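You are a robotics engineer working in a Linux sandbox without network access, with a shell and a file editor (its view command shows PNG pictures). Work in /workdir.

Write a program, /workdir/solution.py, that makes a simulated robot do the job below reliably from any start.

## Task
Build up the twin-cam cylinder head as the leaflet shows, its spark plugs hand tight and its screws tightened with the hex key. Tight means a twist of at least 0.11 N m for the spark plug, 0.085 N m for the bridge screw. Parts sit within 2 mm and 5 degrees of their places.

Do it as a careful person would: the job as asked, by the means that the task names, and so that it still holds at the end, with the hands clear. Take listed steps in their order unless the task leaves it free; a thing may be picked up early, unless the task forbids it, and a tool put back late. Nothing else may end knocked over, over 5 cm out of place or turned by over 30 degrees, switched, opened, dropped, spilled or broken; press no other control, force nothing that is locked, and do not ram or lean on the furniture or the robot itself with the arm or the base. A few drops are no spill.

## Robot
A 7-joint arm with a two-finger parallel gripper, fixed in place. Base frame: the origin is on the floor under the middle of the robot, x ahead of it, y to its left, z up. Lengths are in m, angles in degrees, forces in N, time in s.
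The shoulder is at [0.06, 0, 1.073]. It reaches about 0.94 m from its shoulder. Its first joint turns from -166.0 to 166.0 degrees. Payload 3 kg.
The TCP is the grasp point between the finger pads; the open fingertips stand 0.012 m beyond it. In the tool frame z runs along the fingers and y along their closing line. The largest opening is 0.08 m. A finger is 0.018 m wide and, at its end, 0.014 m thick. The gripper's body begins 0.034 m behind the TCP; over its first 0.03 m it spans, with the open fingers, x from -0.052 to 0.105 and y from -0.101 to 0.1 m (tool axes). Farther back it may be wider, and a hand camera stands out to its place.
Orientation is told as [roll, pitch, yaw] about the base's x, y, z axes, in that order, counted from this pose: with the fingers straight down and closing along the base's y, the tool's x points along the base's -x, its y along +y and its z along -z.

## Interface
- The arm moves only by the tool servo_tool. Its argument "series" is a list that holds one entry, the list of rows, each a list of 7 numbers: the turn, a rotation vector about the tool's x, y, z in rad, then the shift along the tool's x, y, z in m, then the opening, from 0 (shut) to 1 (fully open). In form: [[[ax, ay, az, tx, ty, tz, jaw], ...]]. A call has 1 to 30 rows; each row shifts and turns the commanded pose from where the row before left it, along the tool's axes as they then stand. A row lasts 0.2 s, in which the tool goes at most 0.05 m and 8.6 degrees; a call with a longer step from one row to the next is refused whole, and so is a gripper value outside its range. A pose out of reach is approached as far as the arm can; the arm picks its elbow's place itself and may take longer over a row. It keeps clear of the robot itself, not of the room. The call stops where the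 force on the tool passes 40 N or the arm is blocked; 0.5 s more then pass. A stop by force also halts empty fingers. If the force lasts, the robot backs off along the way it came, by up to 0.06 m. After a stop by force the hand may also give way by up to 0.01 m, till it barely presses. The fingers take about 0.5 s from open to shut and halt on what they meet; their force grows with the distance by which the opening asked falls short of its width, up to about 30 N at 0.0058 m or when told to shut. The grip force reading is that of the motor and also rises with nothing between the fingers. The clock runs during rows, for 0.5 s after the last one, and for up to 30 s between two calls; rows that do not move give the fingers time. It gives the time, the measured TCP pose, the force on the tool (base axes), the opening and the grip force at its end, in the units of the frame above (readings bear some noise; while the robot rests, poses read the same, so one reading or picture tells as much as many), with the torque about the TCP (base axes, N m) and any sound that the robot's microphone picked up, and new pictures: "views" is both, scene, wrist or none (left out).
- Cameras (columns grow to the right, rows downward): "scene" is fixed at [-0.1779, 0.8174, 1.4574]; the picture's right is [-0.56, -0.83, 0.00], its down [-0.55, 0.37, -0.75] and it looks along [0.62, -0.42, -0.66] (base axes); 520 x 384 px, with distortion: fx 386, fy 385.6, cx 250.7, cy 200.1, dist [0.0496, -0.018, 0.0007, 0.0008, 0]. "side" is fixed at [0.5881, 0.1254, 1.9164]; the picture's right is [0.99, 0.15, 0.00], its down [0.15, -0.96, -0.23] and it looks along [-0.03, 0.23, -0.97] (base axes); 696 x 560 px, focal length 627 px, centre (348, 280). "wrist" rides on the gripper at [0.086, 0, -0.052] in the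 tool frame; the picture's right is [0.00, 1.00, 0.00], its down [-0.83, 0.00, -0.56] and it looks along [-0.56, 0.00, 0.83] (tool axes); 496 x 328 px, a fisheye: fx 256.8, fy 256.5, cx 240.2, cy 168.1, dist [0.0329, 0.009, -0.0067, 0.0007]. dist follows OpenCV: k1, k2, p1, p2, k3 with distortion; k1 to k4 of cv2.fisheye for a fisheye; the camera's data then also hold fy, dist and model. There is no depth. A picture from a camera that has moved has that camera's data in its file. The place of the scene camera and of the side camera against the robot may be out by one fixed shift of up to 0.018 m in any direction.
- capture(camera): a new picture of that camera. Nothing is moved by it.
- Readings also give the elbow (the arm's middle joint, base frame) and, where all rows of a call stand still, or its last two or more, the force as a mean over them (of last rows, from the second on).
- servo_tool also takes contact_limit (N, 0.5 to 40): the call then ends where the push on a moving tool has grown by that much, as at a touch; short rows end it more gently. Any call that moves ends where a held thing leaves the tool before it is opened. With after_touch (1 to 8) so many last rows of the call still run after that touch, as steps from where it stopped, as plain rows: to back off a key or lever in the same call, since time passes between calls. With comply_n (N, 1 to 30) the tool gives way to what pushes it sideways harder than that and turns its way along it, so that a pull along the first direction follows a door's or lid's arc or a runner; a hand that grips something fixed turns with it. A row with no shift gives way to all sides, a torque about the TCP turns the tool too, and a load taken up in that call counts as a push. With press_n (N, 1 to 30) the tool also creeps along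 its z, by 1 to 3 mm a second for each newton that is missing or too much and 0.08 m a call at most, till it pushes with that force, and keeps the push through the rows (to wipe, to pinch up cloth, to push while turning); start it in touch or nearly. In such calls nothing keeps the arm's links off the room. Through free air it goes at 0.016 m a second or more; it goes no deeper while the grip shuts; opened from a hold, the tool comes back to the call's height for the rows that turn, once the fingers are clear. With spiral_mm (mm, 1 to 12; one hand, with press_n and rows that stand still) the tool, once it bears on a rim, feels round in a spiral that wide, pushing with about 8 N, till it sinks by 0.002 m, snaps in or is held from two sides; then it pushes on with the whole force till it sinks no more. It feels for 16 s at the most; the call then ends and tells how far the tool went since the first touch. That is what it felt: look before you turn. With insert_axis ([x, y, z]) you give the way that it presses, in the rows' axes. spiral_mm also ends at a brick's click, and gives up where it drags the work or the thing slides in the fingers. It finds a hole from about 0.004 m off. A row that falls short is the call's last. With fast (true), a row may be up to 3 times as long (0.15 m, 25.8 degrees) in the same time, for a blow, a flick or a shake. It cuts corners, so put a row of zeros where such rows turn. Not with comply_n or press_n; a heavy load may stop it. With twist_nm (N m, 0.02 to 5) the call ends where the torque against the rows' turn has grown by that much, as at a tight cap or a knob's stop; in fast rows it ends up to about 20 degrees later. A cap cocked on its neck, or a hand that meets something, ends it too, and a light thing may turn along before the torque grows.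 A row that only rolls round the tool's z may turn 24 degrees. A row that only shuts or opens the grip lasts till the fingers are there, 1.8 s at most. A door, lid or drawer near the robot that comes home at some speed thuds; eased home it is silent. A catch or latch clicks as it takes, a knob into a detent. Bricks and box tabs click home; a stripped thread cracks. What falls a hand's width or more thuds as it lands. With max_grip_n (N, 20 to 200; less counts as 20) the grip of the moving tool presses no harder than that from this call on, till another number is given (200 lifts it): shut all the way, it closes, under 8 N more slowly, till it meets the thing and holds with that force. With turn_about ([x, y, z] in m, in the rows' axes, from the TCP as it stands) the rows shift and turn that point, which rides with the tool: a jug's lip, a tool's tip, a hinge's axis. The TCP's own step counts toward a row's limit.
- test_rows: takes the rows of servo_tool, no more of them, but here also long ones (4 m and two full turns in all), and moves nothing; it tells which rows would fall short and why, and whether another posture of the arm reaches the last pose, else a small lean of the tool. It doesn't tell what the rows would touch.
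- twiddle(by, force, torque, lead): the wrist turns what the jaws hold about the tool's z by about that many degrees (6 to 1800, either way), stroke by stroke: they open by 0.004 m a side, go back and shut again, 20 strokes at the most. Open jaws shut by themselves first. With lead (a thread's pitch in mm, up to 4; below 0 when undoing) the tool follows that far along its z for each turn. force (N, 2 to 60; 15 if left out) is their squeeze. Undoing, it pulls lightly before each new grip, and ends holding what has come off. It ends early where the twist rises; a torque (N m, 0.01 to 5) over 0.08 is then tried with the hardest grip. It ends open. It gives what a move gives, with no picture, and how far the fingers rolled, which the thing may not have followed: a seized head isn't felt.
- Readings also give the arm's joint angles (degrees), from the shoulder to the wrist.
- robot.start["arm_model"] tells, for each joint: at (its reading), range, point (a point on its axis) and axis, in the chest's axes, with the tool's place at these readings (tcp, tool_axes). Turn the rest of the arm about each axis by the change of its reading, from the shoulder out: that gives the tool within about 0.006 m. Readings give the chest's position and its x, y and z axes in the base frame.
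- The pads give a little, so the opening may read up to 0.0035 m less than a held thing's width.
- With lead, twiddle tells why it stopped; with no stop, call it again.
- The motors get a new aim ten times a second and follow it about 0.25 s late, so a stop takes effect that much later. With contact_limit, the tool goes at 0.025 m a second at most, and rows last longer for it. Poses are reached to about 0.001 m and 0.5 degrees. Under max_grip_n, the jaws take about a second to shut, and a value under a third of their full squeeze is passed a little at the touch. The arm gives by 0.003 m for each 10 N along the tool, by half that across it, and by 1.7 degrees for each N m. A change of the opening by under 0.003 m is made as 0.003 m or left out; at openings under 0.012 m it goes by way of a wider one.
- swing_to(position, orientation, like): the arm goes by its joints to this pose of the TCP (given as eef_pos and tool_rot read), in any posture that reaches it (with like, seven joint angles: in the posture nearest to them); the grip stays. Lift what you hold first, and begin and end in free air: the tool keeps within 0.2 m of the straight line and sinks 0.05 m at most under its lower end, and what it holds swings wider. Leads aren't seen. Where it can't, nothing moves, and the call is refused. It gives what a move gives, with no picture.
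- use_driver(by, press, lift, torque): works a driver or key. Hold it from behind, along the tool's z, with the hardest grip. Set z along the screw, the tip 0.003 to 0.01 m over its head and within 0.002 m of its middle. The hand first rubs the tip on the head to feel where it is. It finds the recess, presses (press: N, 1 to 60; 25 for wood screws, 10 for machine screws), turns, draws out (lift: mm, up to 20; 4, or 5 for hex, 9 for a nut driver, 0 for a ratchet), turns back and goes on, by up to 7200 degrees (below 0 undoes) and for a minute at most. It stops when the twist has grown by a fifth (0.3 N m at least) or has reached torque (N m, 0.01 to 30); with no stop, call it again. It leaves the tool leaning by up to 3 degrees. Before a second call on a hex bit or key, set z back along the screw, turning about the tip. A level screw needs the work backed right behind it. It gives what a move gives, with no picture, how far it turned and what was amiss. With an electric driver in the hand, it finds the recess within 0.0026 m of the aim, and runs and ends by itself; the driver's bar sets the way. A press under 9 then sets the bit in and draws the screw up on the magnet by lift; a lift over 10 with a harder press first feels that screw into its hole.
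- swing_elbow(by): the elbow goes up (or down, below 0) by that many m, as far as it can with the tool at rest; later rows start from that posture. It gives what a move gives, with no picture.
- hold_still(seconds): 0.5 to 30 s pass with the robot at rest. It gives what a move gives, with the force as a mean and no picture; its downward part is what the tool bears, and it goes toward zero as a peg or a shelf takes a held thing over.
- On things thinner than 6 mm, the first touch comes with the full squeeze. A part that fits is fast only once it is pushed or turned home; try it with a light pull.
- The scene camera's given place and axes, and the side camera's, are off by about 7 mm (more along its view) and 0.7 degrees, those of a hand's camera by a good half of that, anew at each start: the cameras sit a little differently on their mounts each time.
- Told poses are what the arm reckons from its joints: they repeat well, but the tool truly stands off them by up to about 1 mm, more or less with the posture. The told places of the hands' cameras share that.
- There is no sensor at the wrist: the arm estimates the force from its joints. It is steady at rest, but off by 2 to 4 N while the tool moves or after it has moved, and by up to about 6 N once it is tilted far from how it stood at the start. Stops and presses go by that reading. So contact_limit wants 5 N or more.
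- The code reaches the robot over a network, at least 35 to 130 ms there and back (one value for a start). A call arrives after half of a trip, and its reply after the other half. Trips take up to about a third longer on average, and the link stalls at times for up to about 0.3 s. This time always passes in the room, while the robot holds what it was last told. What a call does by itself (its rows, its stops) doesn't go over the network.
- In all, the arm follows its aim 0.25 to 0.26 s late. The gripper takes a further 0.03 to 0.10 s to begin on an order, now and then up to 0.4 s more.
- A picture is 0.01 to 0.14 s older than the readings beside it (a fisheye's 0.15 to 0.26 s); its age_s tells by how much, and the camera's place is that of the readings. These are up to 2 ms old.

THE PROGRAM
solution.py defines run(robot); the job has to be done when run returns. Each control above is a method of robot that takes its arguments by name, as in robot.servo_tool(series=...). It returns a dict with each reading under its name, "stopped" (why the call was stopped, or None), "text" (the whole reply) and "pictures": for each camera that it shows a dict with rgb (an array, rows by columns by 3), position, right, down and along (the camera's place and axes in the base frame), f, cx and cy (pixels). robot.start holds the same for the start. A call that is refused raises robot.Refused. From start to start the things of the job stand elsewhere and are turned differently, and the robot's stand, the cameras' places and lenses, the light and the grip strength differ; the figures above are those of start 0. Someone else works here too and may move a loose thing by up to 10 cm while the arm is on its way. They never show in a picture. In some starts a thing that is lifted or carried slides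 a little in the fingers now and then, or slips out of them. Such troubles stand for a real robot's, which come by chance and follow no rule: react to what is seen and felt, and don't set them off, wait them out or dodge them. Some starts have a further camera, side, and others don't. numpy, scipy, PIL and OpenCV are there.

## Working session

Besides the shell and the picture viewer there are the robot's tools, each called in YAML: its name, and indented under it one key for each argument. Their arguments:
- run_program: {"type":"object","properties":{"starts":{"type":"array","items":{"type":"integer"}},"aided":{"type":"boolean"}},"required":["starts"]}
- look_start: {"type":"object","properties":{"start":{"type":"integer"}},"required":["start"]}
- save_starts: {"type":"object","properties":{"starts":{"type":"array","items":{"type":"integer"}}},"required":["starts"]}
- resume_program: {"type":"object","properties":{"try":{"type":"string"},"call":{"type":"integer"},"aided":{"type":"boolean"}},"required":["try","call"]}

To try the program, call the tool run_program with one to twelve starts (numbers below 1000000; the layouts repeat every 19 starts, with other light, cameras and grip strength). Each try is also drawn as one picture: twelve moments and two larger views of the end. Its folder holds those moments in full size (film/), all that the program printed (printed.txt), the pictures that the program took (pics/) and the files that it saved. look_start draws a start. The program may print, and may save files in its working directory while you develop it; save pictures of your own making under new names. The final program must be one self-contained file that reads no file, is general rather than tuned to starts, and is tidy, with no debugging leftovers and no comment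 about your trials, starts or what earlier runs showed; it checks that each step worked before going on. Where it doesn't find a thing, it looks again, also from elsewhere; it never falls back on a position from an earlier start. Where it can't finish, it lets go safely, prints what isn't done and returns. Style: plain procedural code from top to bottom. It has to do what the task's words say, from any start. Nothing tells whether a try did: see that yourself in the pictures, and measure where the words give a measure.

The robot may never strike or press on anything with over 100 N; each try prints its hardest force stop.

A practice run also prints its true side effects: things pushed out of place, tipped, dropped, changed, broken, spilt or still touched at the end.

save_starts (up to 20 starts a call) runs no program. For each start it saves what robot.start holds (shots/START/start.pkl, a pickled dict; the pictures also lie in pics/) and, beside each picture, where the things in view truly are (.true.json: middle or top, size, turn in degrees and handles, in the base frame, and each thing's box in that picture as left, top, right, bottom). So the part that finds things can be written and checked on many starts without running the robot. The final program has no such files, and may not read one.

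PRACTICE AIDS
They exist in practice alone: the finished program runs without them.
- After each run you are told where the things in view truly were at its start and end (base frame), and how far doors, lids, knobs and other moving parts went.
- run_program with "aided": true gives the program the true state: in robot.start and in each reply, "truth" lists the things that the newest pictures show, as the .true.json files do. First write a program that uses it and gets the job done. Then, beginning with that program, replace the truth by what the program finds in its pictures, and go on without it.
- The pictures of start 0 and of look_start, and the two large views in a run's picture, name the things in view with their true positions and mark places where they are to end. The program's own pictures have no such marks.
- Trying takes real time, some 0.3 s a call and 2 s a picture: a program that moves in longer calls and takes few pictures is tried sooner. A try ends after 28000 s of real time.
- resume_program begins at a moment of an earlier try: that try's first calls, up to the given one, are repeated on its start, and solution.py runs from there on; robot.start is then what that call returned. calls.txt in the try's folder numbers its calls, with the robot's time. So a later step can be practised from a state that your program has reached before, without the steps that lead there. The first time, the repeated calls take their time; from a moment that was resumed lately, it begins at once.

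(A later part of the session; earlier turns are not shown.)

```bash
cd /workdir; cat src/35_shapes* src/40_head*
```

```text
# ---------------------------------------------------------------- the shapes of things
# A shape is a list of convex solids, given in mm in the thing's own frame.

WOOD, BLACK, STEEL, WHITE, BLUE, RED, BROWN, GREEN, FLOOR, MIRROR, SHADE = range(11)
COLOURS = np.array([[62, 46, 25], [8, 8, 8], [45, 45, 45], [90, 88, 82], [12, 28, 62], [62, 12, 12],
                    [42, 26, 15], [12, 32, 16], [35, 25, 22], [30, 24, 15], [12, 8, 5]])


def solid(corners, colour):
    """A convex solid: its corners, its planes, and points along its edges with the two normals that meet there."""
    corners = np.array(corners, float) / 1000
    hull = ConvexHull(corners)
    edges = []
    for face, neighbours in enumerate(hull.neighbors):
        for k, other in enumerate(neighbours):
            first, second = hull.equations[[face, other], :3]
            if other > face and first @ second < 0.9999:
                a, b = corners[np.delete(hull.simplices[face], k)]
                n = int(np.clip(np.linalg.norm(b - a) / 0.002, 1, 30))
                edges += [[*(a + (i + 0.5) / n * (b - a)), *unit(b - a), *first, *second] for i in range(n)]
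    return dict(corners=corners, planes=np.unique(hull.equations.round(6), axis=0), edges=np.array(edges),
                colour=colour)


def box(low, high, colour):
    return solid([(x, y, z) for x in (low[0], high[0]) for y in (low[1], high[1]) for z in (low[2], high[2])], colour)


def circle(r, sides=20):
    a = np.linspace(0, 2 * np.pi, sides, endpoint=False)
    return r * np.stack([np.cos(a), np.sin(a)], 1)


def post(low, high, r, colour, at=(0, 0), top_r=None):
    """A cylinder or cone along z."""
    return solid([(*(p + at), z) for z, size in ((low, r), (high, top_r or r)) for p in circle(size)], colour)


def bar(low, high, section, colour):
    """A prism along x."""
    return solid([(x, *p) for x in (low, high) for p in section], colour)


def lobe(middle, toward):
    nose = 15 * np.array([np.sin(np.radians(toward)), np.cos(np.radians(toward))])
    return bar(middle - 6.2, middle + 6.2, [*circle(12), *(circle(5, 12) + nose)], STEEL)


def camshaft(colour, hub, hub_r, timing):
    return ([bar(-78, -8.3, circle(8.8), BLACK), bar(-8.3, 8.3, circle(9), colour), bar(8.3, 78, circle(8.8), BLACK),
             bar(78, 99.3, circle(11), STEEL), bar(-101, -78, circle(11), STEEL), bar(-106.5, -100, circle(14), STEEL),
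             bar(-112, -106.5, circle(25.5), BLACK), bar(-112 - hub, -112, circle(hub_r), colour)]
            + [lobe(x, timing * np.sign(x)) for x in (-59.5, -24.5, 24.5, 59.5)])


def tappet(r):
    return [post(0, 24, r, MIRROR), post(11, 13.3, r + 0.03, BLACK)]


def bridge():
    """A bar on three feet, with the half-round bearings between them."""
    feet = [[(-72, 0), (-54.3, 0), (-52, 7), (-72, 7)], [(-72, 7), (-52, 7), (-47, 11), (-72, 11)],
            [(-31.7, 0), (0, 0), (0, 7), (-34, 7)], [(-34, 7), (0, 7), (0, 11), (-39, 11)]]
    return ([box((-9, -72, 11), (9, 72, 18), MIRROR)]
            + [bar(-9, 9, np.array(foot) * [side, 1], MIRROR) for foot in feet for side in (-1, 1)]
            + [post(-0.1, 18.1, r, BLACK, (0, y)) for y, r in ((-64, 2.9), (-19, 3.5), (19, 3.5), (64, 2.9))])


def cylinder_head():
    """The casting on its green plate, with bolts, dowels, bearing walls, port flanges and studs."""
    parts = [box((-121, -96, -82), (121, 96, -73), GREEN), box((-94, -67, -73), (94, 67, -16), STEEL),
             box((-97.5, -72, -16), (97.5, 72, 0), STEEL)]
    for a, b in product((-1, 1), (-1, 1)):
        parts += [post(-73, -66, 6.5, STEEL, (109 * a, 84 * b)), post(22, 31, 3.5, STEEL, (88 * a, 19 * b)),
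                  box((79 * a, 0, 0), (97.5 * a, 72 * b, 22.5), STEEL),
                  box((8 * a, 66 * b, -59), (76 * a, 77 * b, -21), STEEL),
                  box((11 * a, 77 * b, -43), (17 * a, 88 * b, -37), STEEL),
                  box((67 * a, 77 * b, -43), (73 * a, 88 * b, -37), STEEL)]
    return parts


OCTAGON = np.array([(y * a, z * b) for y, z in ((8.2, 6), (4.6, 9.7)) for a in (-1, 1) for b in (-1, 1)])
SHAPES = {
    'plug': [post(0, 12.8, 6.6, BLACK), post(12.8, 21.7, 8.9, STEEL), post(21.7, 32.6, 10.3, STEEL),
             post(32.6, 67.7, 6, WHITE), post(67.7, 75.8, 2.5, STEEL)],
    'large tappet': tappet(15),
    'small tappet': tappet(13) + [post(23, 24.1, 9.75, BLACK)],
    'inlet cam': camshaft(BLUE, 14, 20, -44),
    'exhaust cam': camshaft(RED, 1.5, 15, 44),
    'bridge': bridge(),
    'screw': [post(0, 24.8, 2.75, BLACK), post(24.8, 30.6, 4.8, BLACK)],
    'key': [solid([(x * a, *(p * size)) for x, size in ((33.2, 1), (36.7, 0.6))
                   for a in (-1, 1) for p in OCTAGON], RED),
            post(-24.5, -9, 4.5, RED, top_r=8), post(-102, -24.5, 2.6, BLACK), box((-5, -4, 9), (5, 4, 9.8), BLACK)],
    'stand': [box((-35, -35, 0), (35, 35, 40), BROWN)],
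    'block': [box((-115, -30, 0), (115, 30, 20), BROWN)]
             + [post(19, 20.1, r, BLACK, (x, 0))
                for x, r in ((-95, 3.2), (-65, 3.2), (-35, 3.2), (-5, 3.2), (40, 7), (90, 7))],
    'rack': [box((-100, -70, 0), (100, 70, 8), BROWN)]
            + [bar(x - 6.5, x + 6.5, [(y, 0), (y, 20.5), (y + 15 * a, 35.5), (y + 18 * a, 34), (y + 18 * a, 0)], BROWN)
               for x in (-88, 88) for y in (-40, 40) for a in (-1, 1)],
    'leaflet': [bar(-210, 210, [(2, 0), (0, 3), (166, 249), (168, 246)], WHITE)],
    'head': cylinder_head(),
}
TIP = -0.102 * Z        # the key's tip, in its own frame


def corners_of(kind):
    return np.vstack([part['corners'] for part in SHAPES[kind]])


def size_of(kind):
    return np.ptp(corners_of(kind), axis=0).max()


def middle_of(kind, pose):
    return apply(pose, (corners_of(kind).min(0) + corners_of(kind).max(0)) / 2)


def cast(shape, origins, ways, up=None):
    """For each ray, how far it goes till it meets the shape (infinity if it does not), and the colour there.

    Polished steel mirrors the bench, but not on faces that are turned up.
    """
    far = np.full(np.broadcast(origins, ways).shape[:-1], np.inf)
    colour = np.full(far.shape, WOOD)
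    for part in shape:
        normals, offsets = part['planes'][:, :3], part['planes'][:, 3]
        facing = ways @ normals.T + 1e-12
        meets = -(origins @ normals.T + offsets) / facing
        entries = np.where(facing < 0, meets, -np.inf)
        entry = entries.max(-1)
        nearer = (entry < np.where(facing > 0, meets, np.inf).min(-1)) & (entry < far) & (entry > 0)
        far[nearer], colour[nearer] = entry[nearer], part['colour']
        if part['colour'] == MIRROR and up is not None:
            colour[nearer & ((normals @ up)[entries.argmax(-1)] > 0.13)] = STEEL
    return far, colour


def outline_of(shape, eye, up=Z, others=()):
    """Marks along the edges at which the colour changes, as seen from a point in the shape's frame.

    Others are further shapes, with their poses in that frame, which may hide it or stand behind it.
    """
    edges = np.vstack([part['edges'] for part in shape])
    sight = edges[:, :3] - eye
    first, second = (edges[:, 6:9] * sight).sum(1), (edges[:, 9:] * sight).sum(1)
    sharp = (edges[:, 6:9] * edges[:, 9:]).sum(1) < 0.8
    keep = (first * second < 0) | (sharp & (first < 0))
    edges, sight = edges[keep], sight[keep]
    side = 0.0004 * unit(np.cross(sight, edges[:, 3:6]))
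    ways = unit(np.stack([sight, sight - side, sight + side]))
    far, colour = cast(shape, eye, ways, up)
    own = np.isfinite(far[1:]).any(0)
    for other, pose in others:
        depth, tint = cast(other, apply(inverse(pose), eye), ways @ pose[:3, :3], up @ pose[:3, :3])
        far, colour = np.minimum(far, depth), np.where(depth < far, tint, colour)
    faint = (colour[1] == colour[2]) | np.isin(colour[1:], (WOOD, MIRROR)).all(0)
    keep = (far[0] > np.linalg.norm(sight, axis=1) - 0.0005) & own & ~faint
    return np.hstack([edges[:, :6], unit(COLOURS[colour[2]] - COLOURS[colour[1]])])[keep]


def surface_of(kind):
    return np.vstack([part['edges'][::2, :3] for part in SHAPES[kind]] + [corners_of(kind)])


def covered(cam, kind, pose, margin, colours=()):
    """Where a picture shows a thing, with a margin in pixels. Its parts in these colours are left out."""
    cover = np.zeros(cam['rgb'].shape[:2], np.uint8)
    for part in SHAPES[kind]:
        points = apply(pose, np.vstack([part['corners'], part['edges'][:, :3]]))
        points = points[angle(points - cam['pose'][:3, 3], cam['pose'][:3, 2]) < 80]
        if len(points) and part['colour'] not in colours:
            cv2.fillConvexPoly(cover, cv2.convexHull(project(cam, points).round().astype(np.int32)), 1)
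    return cv2.dilate(cover, np.ones((2 * margin + 1,) * 2, np.uint8)) > 0


def outline_among(thing, pose):
    """The outline of a thing in a pose, among the things near it, as a function of the eye's place."""
    others = [(SHAPES[other['kind']], inverse(pose) @ other['pose']) for other in things
              if other is not thing and other is not arm['load'] and np.linalg.norm(other['pose'][:3, 3] - pose[:3, 3])
              < 0.08 + (size_of(other['kind']) + size_of(thing['kind'])) / 2]
    return lambda eye: outline_of(SHAPES[thing['kind']], eye, pose[2, :3], others)


# ---------------------------------------------------------------- the head and the hand's camera
# The head's frame: the origin is in the middle of its deck, x runs along the camshafts, away from
# their gears, and y toward the inlet side.

DECK = 0.082            # the deck's height over the bench
WALL = 0.0225           # the height of the bearing walls, and of the camshafts' axes, over the deck
WALL_X, CAM_Y, SCREW_Y, PLUG_X = 0.088, 0.043, 0.064, 0.042
BORE_X = (-0.0595, -0.0245, 0.0245, 0.0595)


def head_marks():
    marks = [ring_marks(np.array([x, side * CAM_Y, -0.0007]), r, LIGHTER, 24)
             for x in BORE_X for side, r in ((1, 0.0154), (-1, 0.0134))]
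    for side in (-1, 1):
        marks.append(ring_marks(np.array([side * PLUG_X, 0, -0.0007]), 0.0072, LIGHTER, 24))
        marks.append(rectangle_marks(np.array([0, side * 0.0625, 0]), 0.0065, 0.0052,
                                     unit([1, 0.4, 0] if side > 0 else [0, 0.7, 0.7]), 0.002))
        marks += [ring_marks(np.array([side * WALL_X, y, WALL - 0.0003]), 0.003, LIGHTER, 12)
                  for y in (-SCREW_Y, SCREW_Y)]
    return np.vstack(marks)


def pad_marks(opening):
    """Where the dark pads meet the white fingers, in the tool's frame."""
    marks = []
    for side in (-1, 1):
        y, change = side * opening / 2, side * LIGHTER
        marks += [line_marks((0.009, y + side * 0.0092, -0.004), (0.009, y + side * 0.0092, 0.007), change, 10),
                  line_marks((-0.007, y + side * 0.0085, -0.0058), (0.008, y + side * 0.0085, -0.0058), change, 10),
                  line_marks((0.009, y + side * 0.001, 0.0091), (0.009, y + side * 0.008, 0.0091), -change, 6)]
    return np.vstack(marks)


def mount_camera(cam):
    """Put a picture of the hand's camera in its true place, and mask out the hand."""
    cam['tool'] = cam['told'] @ inverse(room['told mount'])
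    cam['pose'] = cam['tool'] @ room['mount']
    clear = np.zeros(cam['rgb'].shape[:2], np.uint8)
    clear[4:-4, 4:-4] = 1
    half = cam['opening'] / 2
    for side in (-1, 1):
        for lump in ([(-0.0005, -0.006), (-0.0005, 0.012), (0.015, 0.012), (0.016, -0.006)],
                     [(0.008, -0.006), (0.016, -0.006), (0.028, -0.022), (0.028, -0.04), (0, -0.04), (0.008, -0.02)]):
            points = [(x, side * (half + y), z) for y, z in lump for x in (-0.0095, 0.0095)]
            cv2.fillConvexPoly(clear, cv2.convexHull(project(cam, apply(cam['tool'], points)).astype(np.int32)), 0)
    rim = [(-0.02, y, -0.033) for y in np.linspace(-0.11, 0.11, 23)] + [(0.03, y, -0.033) for y in (0.11, 0, -0.11)]
    cv2.fillPoly(clear, [project(cam, apply(cam['tool'], rim)).astype(np.int32)], 0)
    cam['clear'] = cv2.erode(clear, np.ones((3, 3), np.uint8)).astype(np.float32)
    return cam


def look():
    """A picture from the hand's camera, with the arm at rest. Empty fingers are opened, and a load is masked out."""
    rows = 2
    if not arm['load'] and arm['jaw'] < 1 and headroom(relief(0.004), arm['pose'][None], fingers(0.08))[0] > 0.002:
        arm['jaw'], rows = 1.0, 4
    cam = camera(send(still(rows), views='wrist')['pictures']['wrist'])
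    cam.update(told=cam['pose'], opening=arm['opening'], reading=arm['pose'])
    mount_camera(cam)
    if arm['load']:
        cam['clear'][covered(cam, arm['load']['kind'], cam['tool'] @ arm['held'], 4)] = 0
    return cam


def spot_green_plate(cam):
    """Where a picture shows the head's green base plate, or None."""
    r, g, b = cv2.GaussianBlur(cam['rgb'], (0, 0), 0.8).transpose(2, 0, 1)
    pixels = np.argwhere((g > 1.25 * r) & (g > 1.1 * b) & (g > 20))[:, ::-1]
    points = on_level(cam, pixels, room['bench'] + 0.005)
    points = points[(radius(points) < 1.0) & (radius(points) > 0.25), :2]
    if len(points) < 60:
        return None
    points = points[np.linalg.norm(points - np.median(points, 0), axis=1) < 0.25]
    if len(points) <= 50:
        return None
    return np.array([*cv2.minEnclosingCircle(points.astype(np.float32))[0], room['bench'] + DECK])


def match_deck(cam, guess):
    """The head's rough pose from the pattern of its bores, and how well that pattern matches."""
    patch = grid(0.074, 0.07, 0.002)
    pattern = np.ones(patch.shape[:2], np.float32)
    for x, y, r, shade in ([(x, CAM_Y, 0.0155, 0.5) for x in BORE_X] + [(x, -CAM_Y, 0.0135, 0.5) for x in BORE_X]
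                           + [(x, 0, 0.007, 0.1) for x in (-PLUG_X, PLUG_X)]):
        pattern[np.linalg.norm(patch - [x, y, 0], axis=2) < r] = shade
    pattern, grey, best = cv2.GaussianBlur(pattern, (0, 0), 1), cam['rgb'].min(2), (0, None)
    for yaw in range(0, 180, 2):
        area = apply(shift(guess) @ turn(Z, yaw), grid(0.2, 0.2, 0.002))
        match = cv2.matchTemplate(sample(grey, project(cam, area)), pattern, cv2.TM_CCOEFF_NORMED)
        row, column = np.unravel_index(match.argmax(), match.shape)
        if match[row, column] > best[0]:
            best = match[row, column], shift(area[row + len(patch) // 2, column + len(patch[0]) // 2]) @ turn(Z, yaw)
    if best[1] is None:
        return best
    label = grid(0.006, 0.006, 0.002)
    inlet, exhaust = (sample(cam['rgb'], project(cam, apply(best[1], label + [0, y, 0]))).mean((0, 1))
                      for y in (0.0625, -0.0625))
    return best[0], best[1] @ turn(Z, 0 if (exhaust - inlet) @ WARMER > 0 else 180)


def calibrate(cams):
    """Find the camera's true mount and the head's pose together, from the bores and the finger pads in all pictures."""
    marks = head_marks()
    mounts = np.array([inverse(cam['reading']) @ cam['told'] for cam in cams])
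    room['told mount'] = frame(Rotation.from_matrix(mounts[:, :3, :3]).mean().as_matrix(), mounts[:, :3, 3].mean(0))
    for first in (True, False, False):
        seen, shares = [], []
        for cam in map(mount_camera, cams):
            pads, whole = pad_marks(cam['opening']), dict(cam, clear=np.ones_like(cam['clear']))
            for view, outline, pose, slack in ((cam, marks, room['head'], (0.01, 0.01, 0.01, 1, 1, 2)),
                                               (whole, pads, cam['tool'], (0.008, 0.008, 0.008, 0.1, 0.1, 0.5))):
                if first:
                    middle = apply(pose, outline[:, :3].mean(0))
                    way = rays(view, project(view, middle) + best_shift(view, outline, pose, 32))
                    eye = cam['pose'][:3, 3]
                    pose = shift(eye + way * np.linalg.norm(middle - eye) - middle) @ pose
                pose, share = fit_pose([view], lambda eye: outline, pose, slack, (9, 6, 4, 2.5, 2) if first else (3, 2))
                pixels, across, _, found = find_edges(view, outline, pose, 2)
                if share > 0.4:
                    seen.append((cam, outline is pads, outline[found, :3], pixels[found], across[found]))
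                shares.append(share)

        def misses(x):
            mount, head = room['mount'] @ nudge(x), room['head'] @ nudge([*x[6:9], 0, 0, x[9]])
            parts = []
            for cam, on_hand, points, pixels, across in seen:
                at = project(dict(cam, pose=cam['tool'] @ mount), apply(cam['tool'] if on_hand else head, points))
                parts.append(((at - pixels) * across).sum(1) * (1.5 if on_hand else 1))
            return np.concatenate(parts + [x * 50])

        x = least_squares(misses, np.zeros(10), loss='soft_l1', f_scale=0.7, x_scale=0.001).x
        room['mount'], room['head'] = room['mount'] @ nudge(x), room['head'] @ nudge([*x[6:9], 0, 0, x[9]])
    room['bench'] = room['head'][2, 3] - DECK
    return np.median(shares) > 0.5 and np.median(np.abs(misses(np.zeros(10)))) < 0.8
```

```bash
cd /workdir; cat src/50_survey*
```

```text
# ---------------------------------------------------------------- finding things on the bench

def lying(height, pitch):
    return shift(0, 0, height) @ turn(Y, pitch)


# A bridge may fall on any of its four sides; it is turned over by way of standing on end.
SIDES = np.array([lying(0.009, roll) @ shift(0, 0, -0.009) for roll in range(0, 360, 90)])
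ON_END = shift(0, 0, 0.072) @ turn(X, 90) @ shift(0, 0, -0.009)

# For each kind, in the order of the search: how many there are, and the ways in which it rests on the bench.
STOCK = {
    'leaflet': (1, [shift(0, 0, 0)]),
    'key': (1, [shift(0, 0, 0.112), shift(0, 0, 0.0082) @ turn(X, 87)]),
    'inlet cam': (1, [shift(0, 0, 0.036), lying(0.018, 4)]),
    'exhaust cam': (1, [shift(0, 0, 0.036), lying(0.018, 4)]),
    'block': (1, [shift(0, 0, 0)]),
    'rack': (1, [shift(0, 0, 0)]),
    'bridge': (2, list(SIDES[:2])),
    'plug': (2, [lying(0.010, 90) @ shift(0, 0, -0.038)]),
    'large tappet': (4, [shift(0, 0, 0), lying(0.015, 90) @ shift(0, 0, -0.012)]),
    'small tappet': (4, [shift(0, 0, 0), lying(0.013, 90) @ shift(0, 0, -0.012), lying(0.024, 180)]),
    'screw': (4, [lying(0.0043, 84) @ shift(0, 0, -0.0155), lying(0.0306, 180)]),
    'stand': (1, [shift(0, 0, 0)]),
}
CAMS = 'inlet cam', 'exhaust cam'
TAPPETS = 'large tappet', 'small tappet'
RODS = 'plug', 'screw'
ROUND = TAPPETS + RODS


def hues(rgb):
    """Redness, blueness and brightness, on a log scale."""
    level = np.log(rgb + 2)
    return level[..., 0] - level[..., 1], level[..., 2] - level[..., 1], level.mean(-1)


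def learn_wood(cams):
    spots = apply(room['head'], grid(0.5, 0.15, 0.005) - [0, 0.04, DECK])
    seen = [sample(cam['rgb'], project(cam, spots))[sample(cam['clear'], project(cam, spots)) > 0.99] for cam in cams]
    red, blue, _ = hues(np.vstack(seen))
    yellowish = (blue < -0.2) & (red > 0.05) & (red < 0.5)
    room['wood'] = np.percentile(red[yellowish], 40), np.median(blue[yellowish])


def sort_colours(cam):
    """One layer for each colour, told against the bench's wood; all are zero where the picture does not count."""
    red, blue, light = hues(cv2.GaussianBlur(cam['rgb'], (0, 0), 0.6))
    red, blue = red - room['wood'][0], blue - room['wood'][1]
    wooden = np.hypot(red, blue) < 0.06
    light = light - (np.clip(np.median(light[wooden]), 4.3, 5.0) if wooden.sum() > 2000 else 4.7)
    grey, lit, dark = blue - red > 0.28, light > -1.3, light < -1.05
    label = np.select([red > 0.5, lit & (blue > 0.65), lit & (red < -0.38) & (blue < 0.28), dark & (blue - red < -0.2),
                       dark | (grey & (light < -0.55)), grey, blue > 0.15, red > 0.07],
                      [RED, BLUE, GREEN, SHADE, BLACK, STEEL, FLOOR, BROWN], WOOD)
    cam['colours'] = np.eye(len(COLOURS), dtype=np.float32)[label] * cam['clear'][..., None]


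def blank_out(cams, thing, spared=(BROWN, GREEN)):
    """Take a thing that is known out of the pictures' colour layers. Bases, on which others may lie, are spared."""
    for cam in cams:
        cam['colours'][covered(cam, thing['kind'], thing['pose'], 1, spared)] = 0


def colour_map(cams, spots):
    """The share of each colour at a grid of points, from the pictures that look most squarely down on them."""
    votes = np.zeros(spots.shape[:2] + (len(COLOURS),), np.float32)
    for cam in cams:
        square = np.clip(-unit(spots - cam['pose'][:3, 3])[..., 2], 0, 1)
        rows, columns = np.flatnonzero((square > 0.55).any(1)), np.flatnonzero((square > 0.55).any(0))
        if len(rows):
            part = np.s_[rows[0]:rows[-1] + 1, columns[0]:columns[-1] + 1]
            votes[part] += sample(cam['colours'], project(cam, spots[part])) * square[part][..., None] ** 12
    return votes / (votes.sum(2, keepdims=True) + 0.002)


def top_view(kind, rest, step):
    """A resting thing from above, as weights for its colours and for the rim around it, and its mean height."""
    corners = apply(rest, corners_of(kind))
    half = step * np.ceil((np.linalg.norm(corners[:, :2], axis=1).max() + 0.007) / step)
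    above = grid(half, half, step) + Z
    far, colour = cast(SHAPES[kind], apply(inverse(rest), above), -rest[2, :3])
    inside = np.isfinite(far)
    if kind == 'leaflet':
        inside &= above[..., 1] < 0.03
    colour[(colour == WHITE) | (colour == MIRROR)] = STEEL
    gap = step * cv2.distanceTransform(np.uint8(~inside), cv2.DIST_L2, 3)
    layers = {c: inside & (colour == c) for c in np.unique(colour[inside])}
    layers['rim'] = (gap > 0.0025) & (gap < 0.007) & ~np.isfinite(far)
    total = sum(layer.sum() ** 0.5 for layer in layers.values())
    return {c: np.float32(layer / layer.sum() ** 0.5 / total) for c, layer in layers.items()}, np.mean(1 - far[inside])


def likely_poses(cams, kind, zone):
    """Where the pictures look like a thing of this kind, as scores and poses, the best first."""
    found, step = [], 0.0015 if size_of(kind) < 0.1 else 0.003
    for rest in STOCK[kind][1]:
        layers, height = top_view(kind, rest, step)
        spots = apply(zone['pose'], grid(*zone['half'], step) + height * Z)
        shares = colour_map(cams, spots)
        unknown = 1 - shares.sum(2)
        shares[..., BLACK] += shares[..., SHADE] * (kind != 'screw')        # a strip of shaded wood has a screw's size
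        maps = {c: shares[..., c] for c in layers if c != 'rim'}
        bases = 0 if BROWN in maps else shares[..., BROWN] + 0.5 * shares[..., FLOOR]
        maps['rim'] = shares[..., WOOD] + shares[..., GREEN] + bases
        size = len(layers['rim'])
        best, best_yaw = np.zeros(unknown.shape), np.zeros(unknown.shape)
        yaws = range(-20, 21, 2) if kind == 'leaflet' else range(0, 360, 10 if size_of(kind) < 0.1 else 4)
        for yaw in [0] if kind in ROUND and abs(rest[2, 2]) > 0.9 else yaws:
            turned = cv2.getRotationMatrix2D((size // 2, size // 2), -yaw, 1)
            score = sum(cv2.filter2D(maps[c] + 0.5 * unknown, -1, cv2.warpAffine(layer, turned, (size, size)))
                        for c, layer in layers.items())
            best_yaw[score > best] = yaw
            best = np.maximum(best, score)
        for _ in range(STOCK[kind][0] + 3):
            row, column = np.unravel_index(best.argmax(), best.shape)
            spot = shift(spots[row, column] - height * Z) @ frame(zone['pose'][:3, :3])
            found.append((best[row, column], spot @ turn(Z, best_yaw[row, column]) @ rest))
            cv2.circle(best, (int(column), int(row)), 8, 0, -1)
    return sorted(found, key=lambda item: -item[0])


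def best_views(cams, kind, pose, n=4):
    """The pictures that show a thing best, without what other things hide."""
    points = apply(pose, corners_of(kind)[::3])[None]
    views = [dict(cam, clear=cam['colours'].sum(2)) for cam in cams]
    merits = [sample(view['clear'], project(view, points)).mean()
              / np.linalg.norm(view['pose'][:3, 3] - pose[:3, 3]) ** 2 for view in views]
    return [views[i] for i in np.argsort(merits)[::-1][:n] if merits[i] > 0.35 * max(merits)]


def upright(kind, pose):
    """A round thing's pose, turned about its own axis so that its y axis is level."""
    if kind not in ROUND:
        return pose
    down = -pose[2, :3] if abs(pose[2, 2]) < 0.9 else pose[0, :3]
    return pose @ turn(Z, heading(down))


def refit(views, thing, rise=0.0002, tilt=0.1, reaches=(6, 4, 2.5, 2)):
    """Set a thing's pose by its outline, and tell how well that fits. Its height and tilt may be out by so much."""
    kind, pose = thing['kind'], thing['pose']
    pose, share = fit_pose(views, outline_among(thing, pose), pose, (0.005, 0.005, rise, tilt, tilt, 5), reaches,
                           shift(middle_of(kind, pose)))
    thing['pose'] = upright(kind, pose)
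    return share


def fit_roll(views, thing, rolls):
    """Turn a camshaft about its axis so that its lobes stand as the pictures show them."""
    tries = []
    for roll in rolls:
        pose = thing['pose'] @ turn(X, roll)
        outline = outline_among(thing, pose)

        def lobes(eye):
            marks = outline(eye)
            return marks[(abs(marks[:, 0]) < 0.07) & (np.hypot(marks[:, 1], marks[:, 2]) > 0.0115)]

        tries.append(fit_pose(views, lobes, pose, (1e-4, 1e-4, 1e-4, 8, 0.01, 0.01), (3, 2), pose))
    thing['pose'] = max(tries, key=lambda item: item[1])[0]


def lies_flat(thing):
    """Whether there is bare bench under all of a thing."""
    return headroom(relief(0.001, thing), thing['pose'][None], surface_of(thing['kind'])) > apply(
        thing['pose'], surface_of(thing['kind']))[:, 2].min() - room['bench'] - 0.001


def gap_under(thing):
    """How far a thing's lowest points are over what lies beneath them; below zero if they are sunk into it."""
    points = apply(thing['pose'], corners_of(thing['kind']))
    above = points[points[:, 2] < points[:, 2].min() + 0.001] + 0.012 * Z
    falls = [cast(SHAPES[other['kind']], apply(inverse(other['pose']), above), -other['pose'][2, :3])[0].min()
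             for other in things if other is not thing and other is not arm['load']]
    return min(above[:, 2].min() - room['bench'], *falls) - 0.012


def own_outline(view, thing):
    return outline_of(SHAPES[thing['kind']], apply(inverse(thing['pose']), view['pose'][:3, 3]), thing['pose'][2, :3])


def rough_fit(views, thing):
    """Shift a thing's pose, and tip that of a lying rod, to where its outline lies on the strongest edges."""
    kind, pose = thing['kind'], thing['pose']
    middle, rod = shift(middle_of(kind, pose)), kind in RODS and abs(pose[2, 2]) < 0.5
    tipped = [middle @ turn(pose[:3, 1], tip) @ inverse(middle) @ pose for tip in ((0, -15, 15) if rod else (0,))]
    steps = np.mgrid[-7.5:8:1.5, -7.5:8:1.5, -3:np.clip(3 - 1000 * gap_under(thing), 7, 24):1.5].reshape(3, -1).T / 1000
    poses = np.repeat(tipped, len(steps), 0)
    poses[:, :3, 3] += np.tile(steps, (len(tipped), 1))
    outlines = [(view, own_outline(view, thing)) for view in views]
    scores = sum(edge_strength(view, marks[::1 + len(marks) // 80], poses).mean(1) for view, marks in outlines)
    thing['pose'] = poses[np.argmax(scores)]


def shown(views, thing):
    """One if the pictures show enough of a thing's outline, and less if it is mostly hidden."""
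    outline, pose = outline_among(thing, thing['pose']), thing['pose']
    marks = [outline(apply(inverse(pose), view['pose'][:3, 3])) for view in views]
    seen = sum(sample(view['clear'], project(view, apply(pose, some[None, :, :3]))).sum()
               for view, some in zip(views, marks) if len(some))
    return min(1, seen / sum(len(own_outline(view, thing)) for view in views) / 0.5)


def locate(views, thing):
    """A thing's exact pose from several pictures, and how well its outline fits."""
    kind, first = thing['kind'], thing['pose']
    if kind not in GRIPS:
        return refit(views, thing)
    if kind == 'bridge' and abs(first[2, 1]) < 0.5:
        first = max(first @ SIDES, key=lambda pose: refit(views, dict(thing, pose=pose), reaches=(9, 6, 4, 2)))
    tries = []
    for coarse in (False, True):
        thing['pose'] = first
        if coarse:
            rough_fit(views, thing)
        tries.append((refit(views, thing, 0.003, 6, (9, 6, 4, 2.5, 2)[coarse:]) * shown(views, thing), thing['pose']))
        if tries[-1][0] > 0.8:
            break
    share, thing['pose'] = max(tries, key=lambda item: item[0])
    if kind in CAMS:
        fit_roll(views, thing, range(0, 360, 20))
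    if kind in CAMS or kind == 'key' and first[2, 2] > 0.9:
        return refit(views, thing, 0.001, 3)
    start, end = (middle_of(kind, pose) * [1, 1, 0] for pose in (first, thing['pose']))
    yaw = heading((thing['pose'] @ inverse(first))[:3, 0])
    flat = dict(thing, pose=shift(end) @ turn(Z, yaw) @ shift(-start) @ first)
    flat_share = refit(views, flat) * shown(views, flat)
    on_end = kind == 'screw' and first[2, 2] < -0.9
    if flat_share > share - 0.15 or abs(gap_under(thing)) > 0.003 or on_end:
        share, thing['pose'] = flat_share, flat['pose']
    return 0.0 if on_end and not lies_flat(thing) else share


def of_kind(kind):
    return [thing for thing in things if thing['kind'] == kind]


def missing():
    return [kind for kind in STOCK if len(of_kind(kind)) < STOCK[kind][0]]


def add_thing(cams, thing):
    things.append(thing)
    blank_out(cams, thing)


def forget(thing):
    things[:] = [other for other in things if other is not thing]


def search(cams, zone, guesses=()):
    """Look through pictures for all that is missing. Guesses are things that may still be where they were."""
    for cam in cams:
        sort_colours(cam)
    for thing in things:
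        if thing is not arm['load']:
            blank_out(cams, thing)
    for kind in missing():
        if kind == 'stand':
            for base in of_kind('block') + of_kind('rack'):
                blank_out(cams, base, ())
        poses = [pose for score, pose in likely_poses(cams, kind, zone) if score > (0.55 if kind in CAMS else 0.62)]
        poses += [thing['pose'] for thing in guesses if thing['kind'] == kind]
        for needed in (0.7, 0.45):      # the plainest matches are taken first
            for pose in poses:
                apart_by = [np.linalg.norm(middle_of(kind, pose) - middle_of(kind, other['pose']))
                            for other in of_kind(kind)]
                if kind in missing() and min(apart_by, default=1) > 0.01:
                    thing, views = dict(kind=kind, pose=pose, fitted=False), best_views(cams, kind, pose)
                    if len(views) > (kind in GRIPS) and (locate(views, thing) > needed or kind == 'leaflet'):
                        add_thing(cams, thing)


def overhead(target, height):
    """An easy tool pose whose camera looks down on a point, as squarely as it can."""
    ways = np.array([(spin, lean) for spin in (0, 180) for lean in (-34, -20, 0, 20, 34, 50)])
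    views = [viewpoint(target, height, *way) for way in ways]
    joints, reached = solve_joints(views)
    slant = np.array([angle((view @ room['mount'])[:3, 2], -Z) for view in views])
    costs = slant / 15 + 6 * strain(joints) + abs(ways[:, 0] - spin_of(arm['pose'])) / 300 + 100 * ~reached
    return views[costs.argmin()]


def survey(rows):
    """Pictures from above of the bench, along rows of (y, height, x's) in the head's frame."""
    cams = []
    for y, height, xs in rows:
        for x in xs:
            spot = apply(room['head'], (x, y, -DECK))
            if radius(spot) < 0.98:
                spot -= unit((spot - SHOULDER) * [1, 1, 0]) * max(0, radius(spot) - 0.85)
                view = overhead(spot, height)
                spare = min(view[2, 3] - room['bench'] - 0.16,
                            headroom(relief(0.02), view[None], hand_points())[0] - 0.03)
                travel(shift(0, 0, max(0, -spare)) @ view, 0.17)
                cams.append(look())
    return cams


FIRST_ROWS = [(-0.17, 0.27, np.linspace(-0.51, 0.51, 7)), (-0.02, 0.35, (0.42, 0.25, -0.25, -0.42)),
              (0.12, 0.27, np.linspace(-0.51, 0.51, 7))]
SECOND_ROWS = [(y, 0.22, np.linspace(-0.56, 0.56, 8)) for y in (-0.24, -0.06, 0.17)]
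```

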